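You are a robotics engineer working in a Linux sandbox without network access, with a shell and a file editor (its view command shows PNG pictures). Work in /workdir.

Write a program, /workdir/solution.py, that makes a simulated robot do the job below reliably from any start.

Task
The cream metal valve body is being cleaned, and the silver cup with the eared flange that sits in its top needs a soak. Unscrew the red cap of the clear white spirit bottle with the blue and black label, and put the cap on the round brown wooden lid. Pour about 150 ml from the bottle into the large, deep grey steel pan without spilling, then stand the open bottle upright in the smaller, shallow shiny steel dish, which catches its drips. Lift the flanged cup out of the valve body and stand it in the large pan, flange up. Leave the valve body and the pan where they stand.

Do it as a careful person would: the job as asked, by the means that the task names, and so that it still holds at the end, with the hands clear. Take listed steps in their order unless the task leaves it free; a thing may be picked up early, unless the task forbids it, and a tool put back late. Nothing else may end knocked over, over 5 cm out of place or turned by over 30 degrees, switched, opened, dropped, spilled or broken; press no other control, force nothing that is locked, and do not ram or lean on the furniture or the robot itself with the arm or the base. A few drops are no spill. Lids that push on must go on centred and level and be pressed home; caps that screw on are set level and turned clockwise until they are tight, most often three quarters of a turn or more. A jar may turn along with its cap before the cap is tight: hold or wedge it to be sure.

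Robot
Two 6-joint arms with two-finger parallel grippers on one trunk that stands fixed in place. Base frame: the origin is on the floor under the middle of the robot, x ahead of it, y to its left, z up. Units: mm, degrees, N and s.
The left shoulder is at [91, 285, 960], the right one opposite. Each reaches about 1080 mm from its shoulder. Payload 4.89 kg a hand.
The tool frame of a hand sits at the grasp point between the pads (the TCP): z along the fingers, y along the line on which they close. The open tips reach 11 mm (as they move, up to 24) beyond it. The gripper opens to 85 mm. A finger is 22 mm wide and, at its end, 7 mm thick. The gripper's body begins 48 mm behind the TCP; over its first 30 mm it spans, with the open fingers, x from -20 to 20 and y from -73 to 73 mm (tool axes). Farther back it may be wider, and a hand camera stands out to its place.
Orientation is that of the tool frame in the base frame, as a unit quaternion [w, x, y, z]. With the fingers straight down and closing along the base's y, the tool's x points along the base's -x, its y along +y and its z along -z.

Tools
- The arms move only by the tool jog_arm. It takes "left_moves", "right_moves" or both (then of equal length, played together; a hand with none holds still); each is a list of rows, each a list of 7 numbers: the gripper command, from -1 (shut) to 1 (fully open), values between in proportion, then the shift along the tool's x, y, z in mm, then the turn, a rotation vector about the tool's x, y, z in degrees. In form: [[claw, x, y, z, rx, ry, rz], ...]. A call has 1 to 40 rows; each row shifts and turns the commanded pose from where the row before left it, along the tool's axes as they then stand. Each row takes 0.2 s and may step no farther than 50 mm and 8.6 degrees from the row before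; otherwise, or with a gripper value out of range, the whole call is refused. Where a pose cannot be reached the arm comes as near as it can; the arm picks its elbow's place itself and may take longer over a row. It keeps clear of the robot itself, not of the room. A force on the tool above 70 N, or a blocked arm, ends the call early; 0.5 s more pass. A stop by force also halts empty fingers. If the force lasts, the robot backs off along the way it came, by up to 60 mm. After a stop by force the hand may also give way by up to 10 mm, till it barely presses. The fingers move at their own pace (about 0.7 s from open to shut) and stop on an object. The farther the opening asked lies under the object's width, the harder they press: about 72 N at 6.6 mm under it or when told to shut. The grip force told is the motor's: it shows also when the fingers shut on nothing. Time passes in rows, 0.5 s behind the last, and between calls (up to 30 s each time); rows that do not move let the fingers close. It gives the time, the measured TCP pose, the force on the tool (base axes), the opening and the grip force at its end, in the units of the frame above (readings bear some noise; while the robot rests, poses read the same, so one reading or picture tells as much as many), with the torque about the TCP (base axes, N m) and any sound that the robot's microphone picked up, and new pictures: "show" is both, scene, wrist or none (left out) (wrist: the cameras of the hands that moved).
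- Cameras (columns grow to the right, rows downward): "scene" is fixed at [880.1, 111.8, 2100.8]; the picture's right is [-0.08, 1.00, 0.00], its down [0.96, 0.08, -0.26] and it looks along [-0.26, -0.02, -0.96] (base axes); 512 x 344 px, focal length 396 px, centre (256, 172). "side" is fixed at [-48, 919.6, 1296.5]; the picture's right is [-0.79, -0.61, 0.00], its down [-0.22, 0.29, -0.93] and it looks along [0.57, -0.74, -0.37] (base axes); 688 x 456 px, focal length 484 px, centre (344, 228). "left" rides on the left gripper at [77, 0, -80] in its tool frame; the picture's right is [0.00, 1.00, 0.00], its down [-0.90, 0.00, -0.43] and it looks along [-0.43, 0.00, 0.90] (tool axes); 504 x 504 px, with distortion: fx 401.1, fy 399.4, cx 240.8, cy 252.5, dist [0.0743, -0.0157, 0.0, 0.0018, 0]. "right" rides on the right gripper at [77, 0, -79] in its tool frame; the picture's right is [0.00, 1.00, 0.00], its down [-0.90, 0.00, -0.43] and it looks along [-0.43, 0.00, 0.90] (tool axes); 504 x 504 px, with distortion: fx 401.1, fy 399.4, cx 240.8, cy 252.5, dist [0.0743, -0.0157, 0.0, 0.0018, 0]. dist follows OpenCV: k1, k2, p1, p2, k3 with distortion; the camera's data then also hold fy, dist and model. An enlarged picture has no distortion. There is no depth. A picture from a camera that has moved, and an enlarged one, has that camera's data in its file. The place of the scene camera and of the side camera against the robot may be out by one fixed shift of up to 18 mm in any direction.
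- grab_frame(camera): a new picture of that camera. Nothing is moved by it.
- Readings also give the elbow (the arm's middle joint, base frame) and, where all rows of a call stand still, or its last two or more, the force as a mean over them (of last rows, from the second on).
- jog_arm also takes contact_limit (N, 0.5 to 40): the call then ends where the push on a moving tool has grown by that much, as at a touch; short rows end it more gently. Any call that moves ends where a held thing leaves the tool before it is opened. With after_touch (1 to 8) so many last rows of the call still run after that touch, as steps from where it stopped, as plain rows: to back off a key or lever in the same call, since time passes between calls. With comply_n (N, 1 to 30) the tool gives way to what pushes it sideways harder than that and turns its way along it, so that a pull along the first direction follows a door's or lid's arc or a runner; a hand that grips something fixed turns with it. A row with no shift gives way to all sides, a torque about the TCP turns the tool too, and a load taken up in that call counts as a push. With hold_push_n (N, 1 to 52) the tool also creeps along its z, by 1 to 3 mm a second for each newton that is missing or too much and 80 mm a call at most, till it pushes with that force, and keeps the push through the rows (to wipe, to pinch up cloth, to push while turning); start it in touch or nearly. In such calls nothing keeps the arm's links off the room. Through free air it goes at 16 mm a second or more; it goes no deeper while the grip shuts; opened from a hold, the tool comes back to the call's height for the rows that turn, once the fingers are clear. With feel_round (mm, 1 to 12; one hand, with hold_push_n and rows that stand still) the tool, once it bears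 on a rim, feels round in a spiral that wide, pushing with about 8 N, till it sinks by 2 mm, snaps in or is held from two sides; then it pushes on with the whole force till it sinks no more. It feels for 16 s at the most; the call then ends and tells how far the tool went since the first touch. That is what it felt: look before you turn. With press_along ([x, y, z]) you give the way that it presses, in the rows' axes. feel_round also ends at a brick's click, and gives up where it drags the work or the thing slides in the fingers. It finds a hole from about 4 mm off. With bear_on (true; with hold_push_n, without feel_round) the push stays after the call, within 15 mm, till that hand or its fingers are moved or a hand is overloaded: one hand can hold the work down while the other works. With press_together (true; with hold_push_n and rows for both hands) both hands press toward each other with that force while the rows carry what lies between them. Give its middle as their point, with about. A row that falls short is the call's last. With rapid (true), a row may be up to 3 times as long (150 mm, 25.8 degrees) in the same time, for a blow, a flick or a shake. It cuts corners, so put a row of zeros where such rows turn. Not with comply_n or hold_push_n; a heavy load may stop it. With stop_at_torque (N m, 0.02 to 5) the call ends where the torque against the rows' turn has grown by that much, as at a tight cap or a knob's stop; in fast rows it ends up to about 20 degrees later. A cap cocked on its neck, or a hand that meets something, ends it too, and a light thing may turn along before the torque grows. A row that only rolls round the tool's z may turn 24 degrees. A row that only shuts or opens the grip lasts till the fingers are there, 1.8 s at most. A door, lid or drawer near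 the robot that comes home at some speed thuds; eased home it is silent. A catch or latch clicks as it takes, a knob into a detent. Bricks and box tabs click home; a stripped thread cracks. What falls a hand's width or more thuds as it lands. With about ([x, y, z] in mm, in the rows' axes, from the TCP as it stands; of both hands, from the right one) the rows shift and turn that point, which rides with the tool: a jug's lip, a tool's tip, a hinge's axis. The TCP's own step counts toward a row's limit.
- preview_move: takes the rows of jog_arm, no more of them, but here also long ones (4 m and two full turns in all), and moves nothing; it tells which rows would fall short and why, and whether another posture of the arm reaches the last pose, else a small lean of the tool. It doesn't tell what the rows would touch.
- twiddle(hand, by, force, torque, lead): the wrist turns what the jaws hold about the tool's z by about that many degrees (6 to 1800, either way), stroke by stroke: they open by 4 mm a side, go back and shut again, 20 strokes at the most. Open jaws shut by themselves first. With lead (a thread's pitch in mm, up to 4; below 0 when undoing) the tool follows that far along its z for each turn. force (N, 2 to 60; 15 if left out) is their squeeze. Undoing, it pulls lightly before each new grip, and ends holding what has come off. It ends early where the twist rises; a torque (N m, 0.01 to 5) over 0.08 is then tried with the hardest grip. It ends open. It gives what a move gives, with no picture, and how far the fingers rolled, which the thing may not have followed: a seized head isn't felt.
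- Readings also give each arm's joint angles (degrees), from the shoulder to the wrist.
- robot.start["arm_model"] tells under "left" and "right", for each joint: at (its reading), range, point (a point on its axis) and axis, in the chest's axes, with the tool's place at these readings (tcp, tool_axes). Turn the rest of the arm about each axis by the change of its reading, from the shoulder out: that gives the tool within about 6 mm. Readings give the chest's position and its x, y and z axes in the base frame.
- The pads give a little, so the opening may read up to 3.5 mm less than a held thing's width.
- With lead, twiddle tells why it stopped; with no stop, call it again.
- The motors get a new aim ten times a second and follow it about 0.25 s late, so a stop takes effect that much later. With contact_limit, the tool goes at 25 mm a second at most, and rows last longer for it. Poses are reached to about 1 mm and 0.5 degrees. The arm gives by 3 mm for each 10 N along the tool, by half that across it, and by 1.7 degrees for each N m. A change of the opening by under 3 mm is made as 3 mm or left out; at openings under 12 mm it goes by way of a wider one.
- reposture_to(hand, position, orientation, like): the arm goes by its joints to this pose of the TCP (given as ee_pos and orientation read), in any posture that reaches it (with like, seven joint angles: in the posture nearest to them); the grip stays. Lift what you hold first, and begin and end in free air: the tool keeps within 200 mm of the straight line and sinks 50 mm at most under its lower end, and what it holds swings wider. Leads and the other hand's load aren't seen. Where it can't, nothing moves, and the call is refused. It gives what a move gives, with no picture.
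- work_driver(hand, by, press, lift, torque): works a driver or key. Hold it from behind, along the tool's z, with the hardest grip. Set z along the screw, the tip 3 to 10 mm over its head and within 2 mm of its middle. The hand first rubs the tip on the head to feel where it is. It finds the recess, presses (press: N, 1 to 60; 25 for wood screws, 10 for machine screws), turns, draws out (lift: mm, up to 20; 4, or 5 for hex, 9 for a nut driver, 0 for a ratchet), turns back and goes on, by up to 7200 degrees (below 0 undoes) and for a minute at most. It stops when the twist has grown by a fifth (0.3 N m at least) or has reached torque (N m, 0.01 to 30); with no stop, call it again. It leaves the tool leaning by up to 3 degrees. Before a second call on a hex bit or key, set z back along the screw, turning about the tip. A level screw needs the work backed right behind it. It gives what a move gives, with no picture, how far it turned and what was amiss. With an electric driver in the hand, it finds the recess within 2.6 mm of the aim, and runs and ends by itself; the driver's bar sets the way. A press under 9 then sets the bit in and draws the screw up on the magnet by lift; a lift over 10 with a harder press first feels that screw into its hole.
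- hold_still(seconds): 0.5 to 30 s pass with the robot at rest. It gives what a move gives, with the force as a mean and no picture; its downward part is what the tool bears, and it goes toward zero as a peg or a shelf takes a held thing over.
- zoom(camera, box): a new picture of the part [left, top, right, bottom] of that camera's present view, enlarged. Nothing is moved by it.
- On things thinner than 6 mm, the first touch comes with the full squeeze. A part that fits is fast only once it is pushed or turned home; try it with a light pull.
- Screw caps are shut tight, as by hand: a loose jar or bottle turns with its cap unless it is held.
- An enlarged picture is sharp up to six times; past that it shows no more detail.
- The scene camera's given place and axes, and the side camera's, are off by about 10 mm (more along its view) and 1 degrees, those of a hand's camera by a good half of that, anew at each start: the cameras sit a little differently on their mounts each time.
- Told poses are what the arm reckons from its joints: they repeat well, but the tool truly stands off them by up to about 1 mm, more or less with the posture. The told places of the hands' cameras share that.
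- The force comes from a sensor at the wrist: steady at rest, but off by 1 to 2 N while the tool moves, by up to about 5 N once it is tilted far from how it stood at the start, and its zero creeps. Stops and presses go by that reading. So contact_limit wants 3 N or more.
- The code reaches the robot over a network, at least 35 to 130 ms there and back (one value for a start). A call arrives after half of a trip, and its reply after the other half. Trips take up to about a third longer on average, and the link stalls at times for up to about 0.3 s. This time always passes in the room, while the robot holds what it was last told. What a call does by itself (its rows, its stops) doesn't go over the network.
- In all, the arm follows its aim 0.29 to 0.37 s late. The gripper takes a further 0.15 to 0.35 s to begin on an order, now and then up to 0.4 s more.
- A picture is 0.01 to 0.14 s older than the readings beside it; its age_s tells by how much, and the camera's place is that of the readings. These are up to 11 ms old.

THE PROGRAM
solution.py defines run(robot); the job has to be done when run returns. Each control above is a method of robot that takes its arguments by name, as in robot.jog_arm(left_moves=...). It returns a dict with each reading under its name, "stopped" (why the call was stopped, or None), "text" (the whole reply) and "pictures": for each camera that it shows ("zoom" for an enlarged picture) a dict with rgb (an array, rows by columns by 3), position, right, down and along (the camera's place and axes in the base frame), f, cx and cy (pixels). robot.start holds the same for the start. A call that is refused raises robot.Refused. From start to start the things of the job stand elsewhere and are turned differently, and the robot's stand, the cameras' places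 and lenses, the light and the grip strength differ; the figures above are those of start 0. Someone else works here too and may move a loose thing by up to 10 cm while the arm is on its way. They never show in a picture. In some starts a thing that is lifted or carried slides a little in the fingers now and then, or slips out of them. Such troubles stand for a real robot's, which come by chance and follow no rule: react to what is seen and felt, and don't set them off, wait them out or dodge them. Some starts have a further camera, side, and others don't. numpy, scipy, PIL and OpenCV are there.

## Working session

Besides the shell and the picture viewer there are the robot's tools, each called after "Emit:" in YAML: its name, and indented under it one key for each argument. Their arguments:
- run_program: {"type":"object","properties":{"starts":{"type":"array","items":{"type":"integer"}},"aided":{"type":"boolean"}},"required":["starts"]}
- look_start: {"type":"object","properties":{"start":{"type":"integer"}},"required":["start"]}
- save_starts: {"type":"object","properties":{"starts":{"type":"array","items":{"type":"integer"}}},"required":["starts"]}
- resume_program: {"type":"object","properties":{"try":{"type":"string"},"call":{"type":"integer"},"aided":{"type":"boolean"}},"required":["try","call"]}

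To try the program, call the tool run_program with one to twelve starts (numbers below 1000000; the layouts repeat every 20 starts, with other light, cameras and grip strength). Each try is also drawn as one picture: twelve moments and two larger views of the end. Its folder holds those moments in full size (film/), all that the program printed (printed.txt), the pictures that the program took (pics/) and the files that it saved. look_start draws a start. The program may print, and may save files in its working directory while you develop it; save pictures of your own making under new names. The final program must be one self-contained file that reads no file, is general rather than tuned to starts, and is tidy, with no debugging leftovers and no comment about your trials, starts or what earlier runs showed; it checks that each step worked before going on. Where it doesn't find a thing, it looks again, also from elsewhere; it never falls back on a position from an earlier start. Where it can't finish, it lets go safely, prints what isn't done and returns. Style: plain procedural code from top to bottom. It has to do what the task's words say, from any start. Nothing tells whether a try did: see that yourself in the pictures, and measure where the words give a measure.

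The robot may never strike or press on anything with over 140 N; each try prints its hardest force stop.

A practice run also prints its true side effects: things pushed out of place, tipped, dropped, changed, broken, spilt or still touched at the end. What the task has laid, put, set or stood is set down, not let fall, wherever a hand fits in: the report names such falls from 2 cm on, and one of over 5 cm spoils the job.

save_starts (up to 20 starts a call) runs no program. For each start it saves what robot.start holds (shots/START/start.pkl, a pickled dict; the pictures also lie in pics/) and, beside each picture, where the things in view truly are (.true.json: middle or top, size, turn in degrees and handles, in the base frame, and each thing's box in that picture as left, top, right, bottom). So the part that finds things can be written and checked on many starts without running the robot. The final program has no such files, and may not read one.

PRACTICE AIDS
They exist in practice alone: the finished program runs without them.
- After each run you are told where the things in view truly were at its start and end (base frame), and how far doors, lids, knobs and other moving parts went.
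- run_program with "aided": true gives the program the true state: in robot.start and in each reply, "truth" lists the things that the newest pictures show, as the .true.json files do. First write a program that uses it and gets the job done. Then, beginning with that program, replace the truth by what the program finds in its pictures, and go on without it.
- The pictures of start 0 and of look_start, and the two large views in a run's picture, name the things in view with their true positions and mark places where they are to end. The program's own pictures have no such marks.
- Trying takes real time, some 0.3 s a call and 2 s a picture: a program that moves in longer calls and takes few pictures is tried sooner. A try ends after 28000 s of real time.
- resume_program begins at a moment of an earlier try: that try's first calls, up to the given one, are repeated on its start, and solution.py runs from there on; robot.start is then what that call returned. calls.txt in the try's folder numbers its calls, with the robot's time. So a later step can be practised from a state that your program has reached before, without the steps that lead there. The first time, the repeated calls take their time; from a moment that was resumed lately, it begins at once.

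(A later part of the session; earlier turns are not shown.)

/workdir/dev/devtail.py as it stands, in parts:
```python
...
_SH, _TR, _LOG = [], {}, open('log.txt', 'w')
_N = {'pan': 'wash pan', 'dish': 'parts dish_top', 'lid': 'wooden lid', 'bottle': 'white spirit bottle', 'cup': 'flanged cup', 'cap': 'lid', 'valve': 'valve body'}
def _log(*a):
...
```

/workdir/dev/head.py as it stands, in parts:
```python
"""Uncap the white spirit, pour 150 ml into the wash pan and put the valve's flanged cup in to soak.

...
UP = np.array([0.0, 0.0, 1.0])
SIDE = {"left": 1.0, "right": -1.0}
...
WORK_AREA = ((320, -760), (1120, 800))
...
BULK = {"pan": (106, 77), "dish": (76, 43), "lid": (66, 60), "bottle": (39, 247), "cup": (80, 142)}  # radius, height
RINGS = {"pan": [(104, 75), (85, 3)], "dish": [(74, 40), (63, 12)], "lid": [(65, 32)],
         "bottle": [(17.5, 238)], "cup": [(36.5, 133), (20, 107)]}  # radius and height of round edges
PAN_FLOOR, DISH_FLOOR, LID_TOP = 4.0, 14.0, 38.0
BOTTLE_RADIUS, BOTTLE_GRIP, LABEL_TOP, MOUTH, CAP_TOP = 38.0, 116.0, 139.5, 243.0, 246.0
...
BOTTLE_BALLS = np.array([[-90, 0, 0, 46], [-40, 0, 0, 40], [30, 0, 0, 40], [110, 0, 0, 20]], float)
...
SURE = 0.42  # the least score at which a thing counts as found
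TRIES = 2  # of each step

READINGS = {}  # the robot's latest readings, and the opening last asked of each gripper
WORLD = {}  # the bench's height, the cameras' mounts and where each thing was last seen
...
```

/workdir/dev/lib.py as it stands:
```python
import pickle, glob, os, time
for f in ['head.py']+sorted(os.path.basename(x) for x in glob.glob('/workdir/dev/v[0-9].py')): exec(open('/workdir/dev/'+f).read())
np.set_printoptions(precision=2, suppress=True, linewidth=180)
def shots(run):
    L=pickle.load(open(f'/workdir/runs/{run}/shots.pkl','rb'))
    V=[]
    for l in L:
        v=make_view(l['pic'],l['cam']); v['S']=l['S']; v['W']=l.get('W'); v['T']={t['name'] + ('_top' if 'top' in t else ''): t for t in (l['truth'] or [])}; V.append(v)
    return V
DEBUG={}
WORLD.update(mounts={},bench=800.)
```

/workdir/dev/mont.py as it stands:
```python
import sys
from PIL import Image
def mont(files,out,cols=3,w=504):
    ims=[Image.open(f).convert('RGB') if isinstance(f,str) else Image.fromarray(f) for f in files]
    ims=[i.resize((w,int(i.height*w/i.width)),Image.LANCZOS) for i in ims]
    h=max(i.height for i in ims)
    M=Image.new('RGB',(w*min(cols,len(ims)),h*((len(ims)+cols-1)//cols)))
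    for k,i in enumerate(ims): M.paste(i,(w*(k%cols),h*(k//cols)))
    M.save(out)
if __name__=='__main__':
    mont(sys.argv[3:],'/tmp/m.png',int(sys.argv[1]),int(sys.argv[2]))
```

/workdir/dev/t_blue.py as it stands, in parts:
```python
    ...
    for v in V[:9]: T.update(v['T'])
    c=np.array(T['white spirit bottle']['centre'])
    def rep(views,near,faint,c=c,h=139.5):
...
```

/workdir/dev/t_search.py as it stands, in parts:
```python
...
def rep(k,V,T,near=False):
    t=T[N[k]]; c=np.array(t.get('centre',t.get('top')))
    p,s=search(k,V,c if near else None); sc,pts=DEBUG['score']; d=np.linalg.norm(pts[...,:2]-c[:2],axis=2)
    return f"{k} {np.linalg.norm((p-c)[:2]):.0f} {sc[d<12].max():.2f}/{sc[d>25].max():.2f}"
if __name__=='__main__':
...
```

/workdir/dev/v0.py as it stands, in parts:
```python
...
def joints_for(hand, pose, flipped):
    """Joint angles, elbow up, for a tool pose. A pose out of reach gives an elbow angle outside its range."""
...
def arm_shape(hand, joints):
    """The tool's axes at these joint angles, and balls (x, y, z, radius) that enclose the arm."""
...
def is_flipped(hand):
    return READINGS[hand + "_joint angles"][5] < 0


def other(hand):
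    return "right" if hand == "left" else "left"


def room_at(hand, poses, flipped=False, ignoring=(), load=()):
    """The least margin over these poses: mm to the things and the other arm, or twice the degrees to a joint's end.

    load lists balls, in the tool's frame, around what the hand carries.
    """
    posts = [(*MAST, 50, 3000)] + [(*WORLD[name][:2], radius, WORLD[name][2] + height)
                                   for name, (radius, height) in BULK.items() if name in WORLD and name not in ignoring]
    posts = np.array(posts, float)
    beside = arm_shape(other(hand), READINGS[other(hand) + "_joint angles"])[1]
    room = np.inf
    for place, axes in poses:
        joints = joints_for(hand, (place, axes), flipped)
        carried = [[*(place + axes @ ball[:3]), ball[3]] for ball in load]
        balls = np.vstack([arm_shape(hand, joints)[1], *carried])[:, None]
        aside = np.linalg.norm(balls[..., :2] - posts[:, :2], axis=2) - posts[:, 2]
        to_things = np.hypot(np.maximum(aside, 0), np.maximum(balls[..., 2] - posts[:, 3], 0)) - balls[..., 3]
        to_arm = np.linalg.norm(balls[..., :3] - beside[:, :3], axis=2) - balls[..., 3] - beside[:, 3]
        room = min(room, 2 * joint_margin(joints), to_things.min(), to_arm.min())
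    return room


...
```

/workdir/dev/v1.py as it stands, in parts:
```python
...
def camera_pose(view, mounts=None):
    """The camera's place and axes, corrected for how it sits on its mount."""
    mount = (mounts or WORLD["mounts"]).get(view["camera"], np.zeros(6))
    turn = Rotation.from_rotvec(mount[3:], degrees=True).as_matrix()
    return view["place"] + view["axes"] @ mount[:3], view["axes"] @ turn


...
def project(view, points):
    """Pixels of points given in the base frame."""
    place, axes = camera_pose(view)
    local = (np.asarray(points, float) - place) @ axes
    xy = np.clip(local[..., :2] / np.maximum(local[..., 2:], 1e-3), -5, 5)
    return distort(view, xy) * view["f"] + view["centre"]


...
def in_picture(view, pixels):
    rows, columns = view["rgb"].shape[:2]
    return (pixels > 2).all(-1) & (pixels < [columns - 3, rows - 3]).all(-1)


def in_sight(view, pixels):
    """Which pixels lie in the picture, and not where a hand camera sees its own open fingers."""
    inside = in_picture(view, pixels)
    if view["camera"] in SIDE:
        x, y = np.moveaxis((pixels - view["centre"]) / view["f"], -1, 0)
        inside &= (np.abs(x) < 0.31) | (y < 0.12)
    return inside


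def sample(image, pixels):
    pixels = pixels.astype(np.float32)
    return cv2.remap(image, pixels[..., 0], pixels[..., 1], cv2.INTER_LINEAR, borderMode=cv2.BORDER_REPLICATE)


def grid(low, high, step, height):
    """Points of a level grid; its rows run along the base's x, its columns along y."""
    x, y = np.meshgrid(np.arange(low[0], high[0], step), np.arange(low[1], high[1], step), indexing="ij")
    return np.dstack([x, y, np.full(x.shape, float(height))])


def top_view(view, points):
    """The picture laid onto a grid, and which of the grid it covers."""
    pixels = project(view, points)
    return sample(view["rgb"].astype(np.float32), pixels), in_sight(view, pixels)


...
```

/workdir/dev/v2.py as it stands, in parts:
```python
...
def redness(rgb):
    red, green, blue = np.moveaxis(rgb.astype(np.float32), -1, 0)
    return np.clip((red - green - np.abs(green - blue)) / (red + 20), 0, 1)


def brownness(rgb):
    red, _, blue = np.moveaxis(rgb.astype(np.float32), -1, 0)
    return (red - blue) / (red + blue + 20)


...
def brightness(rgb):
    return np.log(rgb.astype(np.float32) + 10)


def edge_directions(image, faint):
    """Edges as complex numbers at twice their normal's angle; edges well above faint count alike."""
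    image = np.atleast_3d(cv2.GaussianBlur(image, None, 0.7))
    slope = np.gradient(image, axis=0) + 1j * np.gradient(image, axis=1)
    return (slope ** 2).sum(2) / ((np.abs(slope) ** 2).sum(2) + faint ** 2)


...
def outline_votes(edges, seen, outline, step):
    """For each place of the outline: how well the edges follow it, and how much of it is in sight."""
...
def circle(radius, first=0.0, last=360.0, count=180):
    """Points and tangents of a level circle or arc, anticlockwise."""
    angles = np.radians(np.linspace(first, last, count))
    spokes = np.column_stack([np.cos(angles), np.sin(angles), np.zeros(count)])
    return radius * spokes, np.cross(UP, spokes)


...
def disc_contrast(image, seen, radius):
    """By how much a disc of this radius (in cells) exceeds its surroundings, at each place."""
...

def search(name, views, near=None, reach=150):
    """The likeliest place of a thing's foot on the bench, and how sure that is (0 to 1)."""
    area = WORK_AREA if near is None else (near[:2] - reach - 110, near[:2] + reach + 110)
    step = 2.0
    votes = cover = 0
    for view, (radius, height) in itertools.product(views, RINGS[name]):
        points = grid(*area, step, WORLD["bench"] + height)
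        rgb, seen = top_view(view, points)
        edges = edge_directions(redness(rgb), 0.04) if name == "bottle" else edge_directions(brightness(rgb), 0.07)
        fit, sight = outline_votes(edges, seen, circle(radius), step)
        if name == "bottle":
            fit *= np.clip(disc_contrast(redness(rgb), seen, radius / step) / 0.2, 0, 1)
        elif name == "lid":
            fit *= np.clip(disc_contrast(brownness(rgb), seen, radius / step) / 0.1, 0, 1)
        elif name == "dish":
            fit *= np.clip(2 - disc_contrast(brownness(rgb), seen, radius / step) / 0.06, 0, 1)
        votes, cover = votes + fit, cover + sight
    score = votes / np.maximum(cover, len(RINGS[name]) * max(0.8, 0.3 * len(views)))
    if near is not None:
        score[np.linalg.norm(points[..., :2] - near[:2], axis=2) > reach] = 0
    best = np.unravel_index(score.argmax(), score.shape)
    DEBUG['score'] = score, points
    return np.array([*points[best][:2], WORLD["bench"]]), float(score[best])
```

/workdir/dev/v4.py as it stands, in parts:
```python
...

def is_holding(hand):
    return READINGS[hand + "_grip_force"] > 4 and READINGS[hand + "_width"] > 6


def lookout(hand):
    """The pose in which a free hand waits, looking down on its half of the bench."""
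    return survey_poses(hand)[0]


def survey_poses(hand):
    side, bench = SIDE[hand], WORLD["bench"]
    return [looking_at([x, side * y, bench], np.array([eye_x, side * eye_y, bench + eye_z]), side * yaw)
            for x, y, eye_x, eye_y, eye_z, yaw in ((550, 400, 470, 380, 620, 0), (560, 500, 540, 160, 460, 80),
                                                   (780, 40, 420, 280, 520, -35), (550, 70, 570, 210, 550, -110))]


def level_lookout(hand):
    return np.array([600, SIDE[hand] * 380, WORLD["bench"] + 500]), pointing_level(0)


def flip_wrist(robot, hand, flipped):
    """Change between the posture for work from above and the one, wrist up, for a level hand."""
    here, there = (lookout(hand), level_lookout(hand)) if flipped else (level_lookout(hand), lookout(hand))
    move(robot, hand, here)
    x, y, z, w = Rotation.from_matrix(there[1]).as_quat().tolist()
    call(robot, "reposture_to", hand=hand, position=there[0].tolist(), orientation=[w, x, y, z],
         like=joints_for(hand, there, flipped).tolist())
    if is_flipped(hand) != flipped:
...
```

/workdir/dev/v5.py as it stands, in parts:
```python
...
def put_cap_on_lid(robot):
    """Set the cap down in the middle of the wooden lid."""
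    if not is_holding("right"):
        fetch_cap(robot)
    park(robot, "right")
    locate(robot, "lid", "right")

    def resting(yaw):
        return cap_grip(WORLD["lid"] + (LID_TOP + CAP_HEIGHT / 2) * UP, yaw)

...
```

View /tmp/m.png

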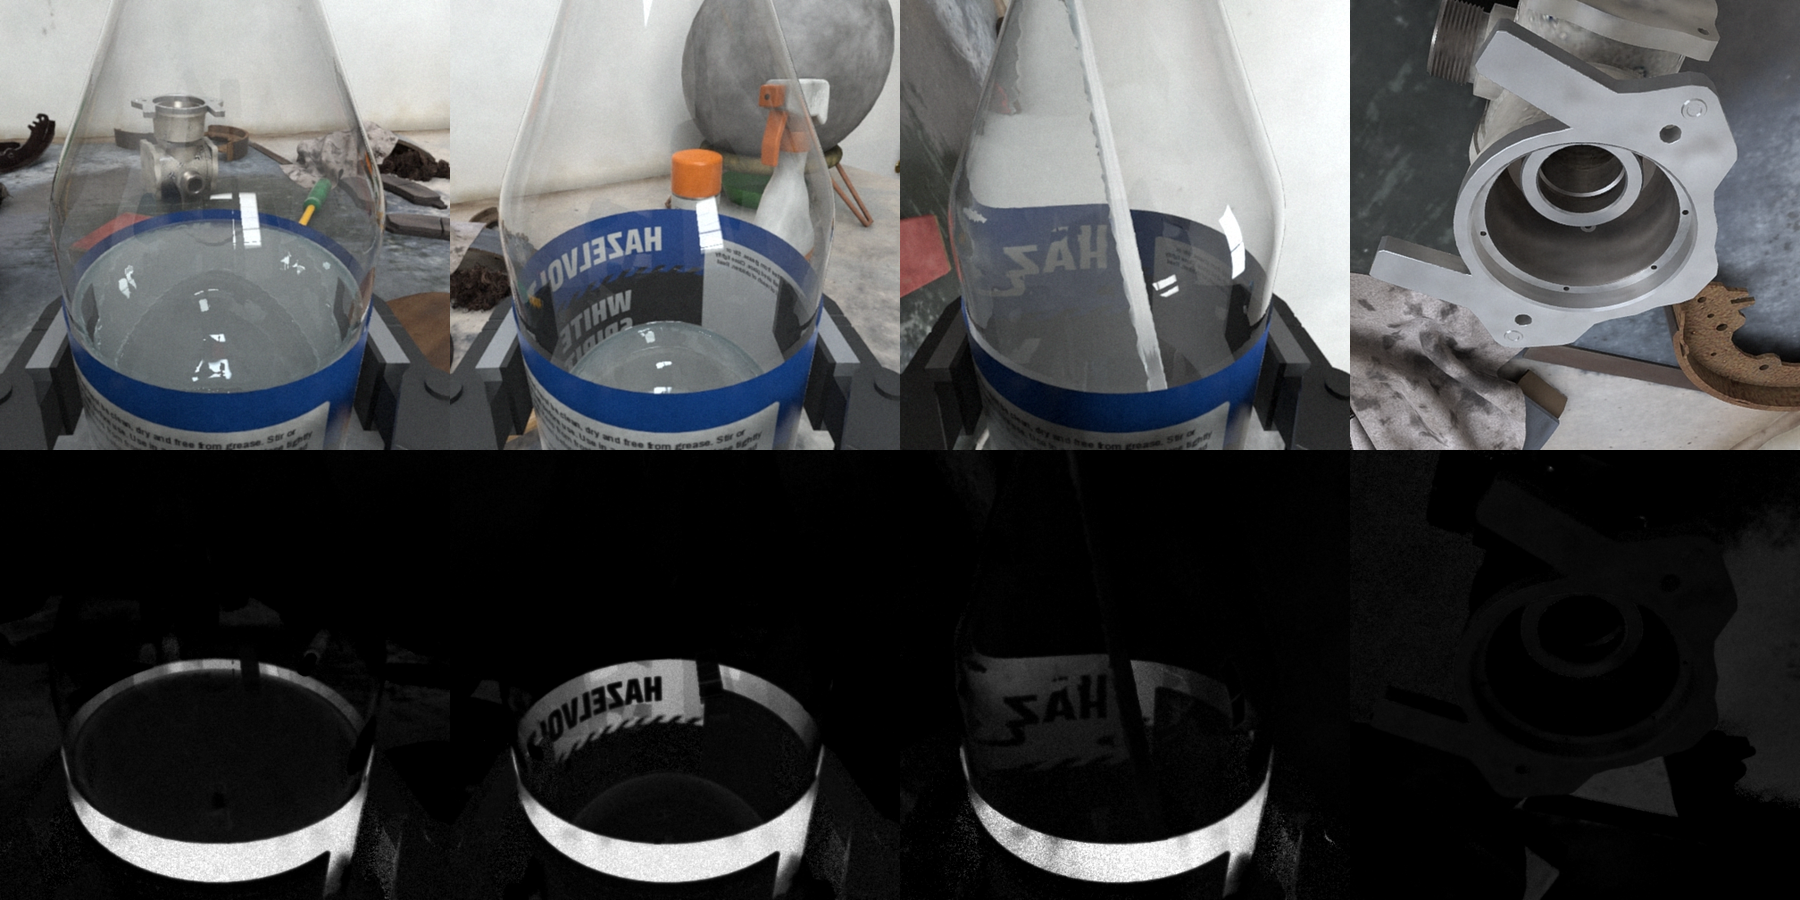

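```bash
cd /workdir/dev && mkdir -p old && cp head.py v[0-9].py old/ && python3 - <<'E'
import re
def sub(f,a,b,n=1):
    s=open(f).read(); assert s.count(a)>=1,(f,a); open(f,'w').write(s.replace(a,b,n))
# ---- head
sub('head.py','''RINGS = {"pan": [(104, 75), (85, 3)], "dish": [(74, 40), (63, 12)], "lid": [(65, 32)],
         "bottle": [(17.5, 238)], "cup": [(36.5, 133), (20, 107)]}  # radius and height of round edges
''','''RINGS = {"pan": [(104, 75), (85, 3)], "dish": [(74, 40), (63, 12)], "lid": [(65, 32)],  # round edges: radius, height
         "bottle": [(17.5, 238)], "open bottle": [(38, 139.5)],
         "cup": [(36.5, 133), (20, 107)], "loose cup": [(36.5, 58), (20, 32)]}
''')
sub('head.py','TRIES = 2','TRIES = 4')
# ---- cameras
sub('v1.py','''def in_sight(view, pixels):
    """Which pixels lie in the picture, and not where a hand camera sees its own open fingers."""
    inside = in_picture(view, pixels)
    if view["camera"] in SIDE:
        x, y = np.moveaxis((pixels - view["centre"]) / view["f"], -1, 0)
        inside &= (np.abs(x) < 0.31) | (y < 0.12)
    return inside
''','''def robot_mask(view):
    """Where the picture, taken just now, shows the robot's own arms and what they hold."""
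    rows, columns = np.indices(view["rgb"].shape[:2])
    mask = np.zeros(rows.shape, np.uint8)
    eye, camera_axes = camera_pose(view)
    for hand in SIDE:
        if hand == view["camera"]:
            x, y = np.moveaxis((np.dstack([columns, rows]) - view["centre"]) / view["f"], -1, 0)
            mask[y > 0.06 if is_holding(hand) else (y > 0.12) & (np.abs(x) > 0.31)] = 1
            continue
        for *centre, radius in arm_now(hand):
            depth = (centre - eye) @ camera_axes[:, 2]
            if depth > radius:
                cv2.circle(mask, project(view, centre).astype(int).tolist(), int(view["f"][0] * radius / depth), 1, -1)
    return mask


def in_sight(view, pixels):
    return in_picture(view, pixels) & (sample(view["robot"], pixels) == 0)
''')
# ---- arm
sub('v0.py','''def other(hand):
    return "right" if hand == "left" else "left"
''','''def is_holding(hand):
    return READINGS[hand + "_grip_force"] > 4 and READINGS[hand + "_width"] > 6


def other(hand):
    return "right" if hand == "left" else "left"


def tool_pose(hand):
    w, x, y, z = READINGS[hand + "_orientation"]
    return np.array(READINGS[hand + "_ee_pos"], float), Rotation.from_quat([x, y, z, w]).as_matrix()


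def shifted(pose, shift):
    return pose[0] + shift, pose[1]


def bottle_balls(pose):
    """Balls that enclose the bottle where a hand holds it in this pose."""
    return np.column_stack([pose[0] + BOTTLE_BALLS[:, :3] @ pose[1].T, BOTTLE_BALLS[:, 3]])


def arm_now(hand):
    """Balls that enclose an arm as it stands, with the bottle if it has that."""
    balls = arm_shape(hand, READINGS[hand + "_joint angles"])[1]
    return np.vstack([balls, bottle_balls(tool_pose(hand))]) if is_flipped(hand) and is_holding(hand) else balls
''')
sub('v0.py','''def room_at(hand, poses, flipped=False, ignoring=(), load=()):
    """The least margin over these poses: mm to the things and the other arm, or twice the degrees to a joint's end.

    load lists balls, in the tool's frame, around what the hand carries.
    """
''','''def room_at(hand, poses, flipped=False, ignoring=(), with_bottle=False):
    """The least margin over these poses: mm to the things and the other arm, or twice the degrees to a joint's end."""
''')
sub('v0.py','''    beside = arm_shape(other(hand), READINGS[other(hand) + "_joint angles"])[1]
    room = np.inf
    for place, axes in poses:
        joints = joints_for(hand, (place, axes), flipped)
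        carried = [[*(place + axes @ ball[:3]), ball[3]] for ball in load]
        balls = np.vstack([arm_shape(hand, joints)[1], *carried])[:, None]
''','''    beside = arm_now(other(hand))
    room = np.inf
    for pose in poses:
        joints = joints_for(hand, pose, flipped)
        balls = np.vstack([arm_shape(hand, joints)[1]] + [bottle_balls(pose)] * with_bottle)[:, None]
''')
# ---- search
sub('v2.py','''def search(name, views, near=None, reach=150):
    """The likeliest place of a thing's foot on the bench, and how sure that is (0 to 1)."""
    area = WORK_AREA if near is None else (near[:2] - reach - 110, near[:2] + reach + 110)
    step = 2.0
    votes = cover = 0
    for view, (radius, height) in itertools.product(views, RINGS[name]):
        points = grid(*area, step, WORLD["bench"] + height)
        rgb, seen = top_view(view, points)
        edges = edge_directions(redness(rgb), 0.04) if name == "bottle" else edge_directions(brightness(rgb), 0.07)
        fit, sight = outline_votes(edges, seen, circle(radius), step)
        if name == "bottle":
            fit *= np.clip(disc_contrast(redness(rgb), seen, radius / step) / 0.2, 0, 1)
        elif name == "lid":
            fit *= np.clip(disc_contrast(brownness(rgb), seen, radius / step) / 0.1, 0, 1)
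        elif name == "dish":
            fit *= np.clip(2 - disc_contrast(brownness(rgb), seen, radius / step) / 0.06, 0, 1)
        votes, cover = votes + fit, cover + sight
    score = votes / np.maximum(cover, len(RINGS[name]) * max(0.8, 0.3 * len(views)))
''','''def present_look(name):
    """The bottle is known by its red cap while that is on, and by the blue edge of its label after that."""
    return "open bottle" if name == "bottle" and WORLD["uncapped"] else name


def search(name, views, near=None, reach=150):
    """The likeliest place of a thing's foot on the bench, and how sure that is (0 to 1)."""
    area = WORK_AREA if near is None else (near[:2] - reach - 110, near[:2] + reach + 110)
    name, step = present_look(name), 2.0
    measure, faint = {"bottle": (redness, 0.04), "open bottle": (blueness, 0.02)}.get(name, (brightness, 0.07))
    votes = cover = 0
    for view, (radius, height) in itertools.product(views, RINGS[name]):
        points = grid(*area, step, WORLD["bench"] + height)
        rgb, seen = top_view(view, points)
        fit, sight = outline_votes(edge_directions(measure(rgb), faint), seen, circle(radius), step)
        if name == "bottle":
            fit *= 1.2 * np.clip(disc_contrast(redness(rgb), seen, radius / step) / 0.2, 0, 1)
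        elif name == "open bottle":
            fit *= 1.5
        elif name == "lid":
            fit *= np.clip(disc_contrast(brownness(rgb), seen, radius / step) / 0.1, 0, 1)
        elif name == "dish":
            fit *= np.clip(2 - disc_contrast(brownness(rgb), seen, radius / step) / 0.06, 0, 1)
        votes, cover = votes + fit, cover + sight
    score = votes / np.maximum(cover, len(RINGS[name]) * max(DEBUG.get('floor', 0.65), 0.3 * len(views)))
''')
E
cat > t_mask.py <<'E'
from lib import *
from mont import mont
import sys
N={'pan':'wash pan','dish':'parts dish_top','lid':'wooden lid','bottle':'white spirit bottle','cup':'flanged cup'}
run=sys.argv[1]
V=shots(run); T={}; ims=[]
W=V[12]['W']
for i,v in enumerate(V):
    T.update(v['T']); WORLD.update(v['W']); WORLD.update(bench=W['bench'],mounts=W['mounts']); READINGS.update(v['S']); v['robot']=robot_mask(v)
    if v['camera']=='scene' or i in (20,22,47,49,58):
        out=[]
        for k in N:
            c=np.array(T[N[k]].get('centre',T[N[k]].get('top')),float); c[2]=WORLD['bench']
            r,h=RINGS[present_look(k)][0]; shown=in_sight(v,project(v,(c+circle(r)[0]+h*UP)[None])).mean()
            s=f'{k} {shown:.1f}'
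            for fl in (0.55,0.8):
                DEBUG['floor']=fl; search(k,[v],c); sc,pts=DEBUG['score']; d=np.linalg.norm(pts[...,:2]-c[:2],axis=2)
                s+=f' {sc[d<12].max():.2f}/{sc[d>25].max():.2f}'.replace('0.','.')
            out.append(s)
        print(i,v['camera'][0],' | '.join(out))
        if i in (0,11,21,26,46,47):
            im=v['rgb'].copy(); im[v['robot']>0,1]=255; ims.append(im)
mont(ims,'/tmp/m.png',3,500)
E
python3 t_mask.py 010_start1
```

```text
0 s pan 1.0 .62/.23 .62/.23 | dish 0.6 .70/.27 .49/.21 | lid 1.0 .72/.16 .72/.16 | bottle 1.0 .78/.01 .78/.01 | cup 1.0 .72/.18 .72/.18
9 s pan 1.0 .61/.23 .61/.23 | dish 0.6 .70/.27 .48/.21 | lid 1.0 .72/.17 .72/.17 | bottle 1.0 .78/.01 .78/.01 | cup 1.0 .71/.19 .71/.19
11 s pan 1.0 .62/.23 .62/.23 | dish 0.6 .70/.27 .48/.21 | lid 1.0 .72/.17 .72/.17 | bottle 1.0 .79/.01 .79/.01 | cup 1.0 .72/.18 .72/.18
17 s pan 1.0 .63/.23 .63/.23 | dish 0.5 .67/.27 .46/.20 | lid 1.0 .72/.17 .72/.17 | bottle 0.1 .05/.09 .03/.06 | cup 1.0 .71/.18 .71/.18
19 s pan 1.0 .63/.24 .63/.24 | dish 1.0 .67/.24 .67/.24 | lid 0.8 .74/.16 .74/.16 | bottle 0.0 .00/.13 .00/.09 | cup 1.0 .71/.18 .71/.18
20 r pan 0.0 .00/.00 .00/.00 | dish 0.0 .00/.05 .00/.03 | lid 1.0 .73/.13 .73/.13 | bottle 0.0 .00/.02 .00/.02 | cup 0.0 .00/.00 .00/.00
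21 s pan 1.0 .63/.24 .63/.24 | dish 1.0 .66/.27 .66/.27 | lid 0.6 .77/.28 .59/.21 | bottle 0.1 .05/.10 .03/.07 | cup 1.0 .71/.19 .71/.19
22 r pan 0.0 .00/.00 .00/.00 | dish 0.0 .00/.01 .00/.01 | lid 0.6 .80/.21 .65/.17 | bottle 0.0 .00/.00 .00/.00 | cup 0.0 .00/.00 .00/.00
24 s pan 1.0 .63/.23 .63/.23 | dish 0.5 .69/.27 .47/.20 | lid 1.0 .73/.17 .73/.17 | bottle 0.1 .03/.08 .02/.06 | cup 1.0 .71/.18 .71/.18
26 s pan 0.7 .56/.24 .44/.20 | dish 0.5 .67/.27 .46/.20 | lid 1.0 .73/.18 .73/.18 | bottle 0.0 .01/.10 .00/.07 | cup 1.0 .71/.18 .71/.18
44 s pan 0.7 .52/.24 .42/.20 | dish 0.5 .68/.28 .46/.20 | lid 1.0 .73/.18 .73/.18 | bottle 0.0 .01/.11 .01/.07 | cup 1.0 .71/.19 .71/.19
46 s pan 1.0 .58/.23 .58/.23 | dish 0.5 .57/.22 .39/.15 | lid 1.0 .70/.18 .70/.18 | bottle 0.0 .00/.01 .00/.01 | cup 1.0 .71/.18 .71/.18
47 r pan 0.0 .00/.00 .00/.00 | dish 0.1 .10/.17 .07/.13 | lid 0.5 .72/.34 .53/.26 | bottle 0.0 .02/.04 .01/.04 | cup 0.0 .00/.00 .00/.00
49 l pan 0.0 .00/.00 .00/.00 | dish 0.5 .33/.29 .28/.27 | lid 0.0 .00/.00 .00/.00 | bottle 1.0 .56/.55 .56/.55 | cup 0.0 .00/.00 .00/.00
50 s pan 1.0 .57/.22 .57/.22 | dish 0.5 .69/.29 .47/.21 | lid 1.0 .73/.18 .73/.18 | bottle 0.4 .06/.02 .04/.01 | cup 1.0 .71/.18 .71/.18
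52 s pan 1.0 .57/.23 .57/.23 | dish 0.5 .68/.29 .47/.21 | lid 1.0 .73/.18 .73/.18 | bottle 0.4 .06/.02 .04/.01 | cup 1.0 .71/.18 .71/.18
57 s pan 0.9 .50/.23 .50/.23 | dish 0.5 .70/.29 .48/.21 | lid 1.0 .73/.18 .73/.18 | bottle 0.4 .06/.03 .04/.02 | cup 0.9 .15/.79 .15/.79
58 l pan 0.3 .46/.20 .33/.16 | dish 0.0 .00/.00 .00/.00 | lid 0.0 .00/.00 .00/.00 | bottle 0.0 .00/.00 .00/.00 | cup 0.7 .05/.28 .05/.19
```

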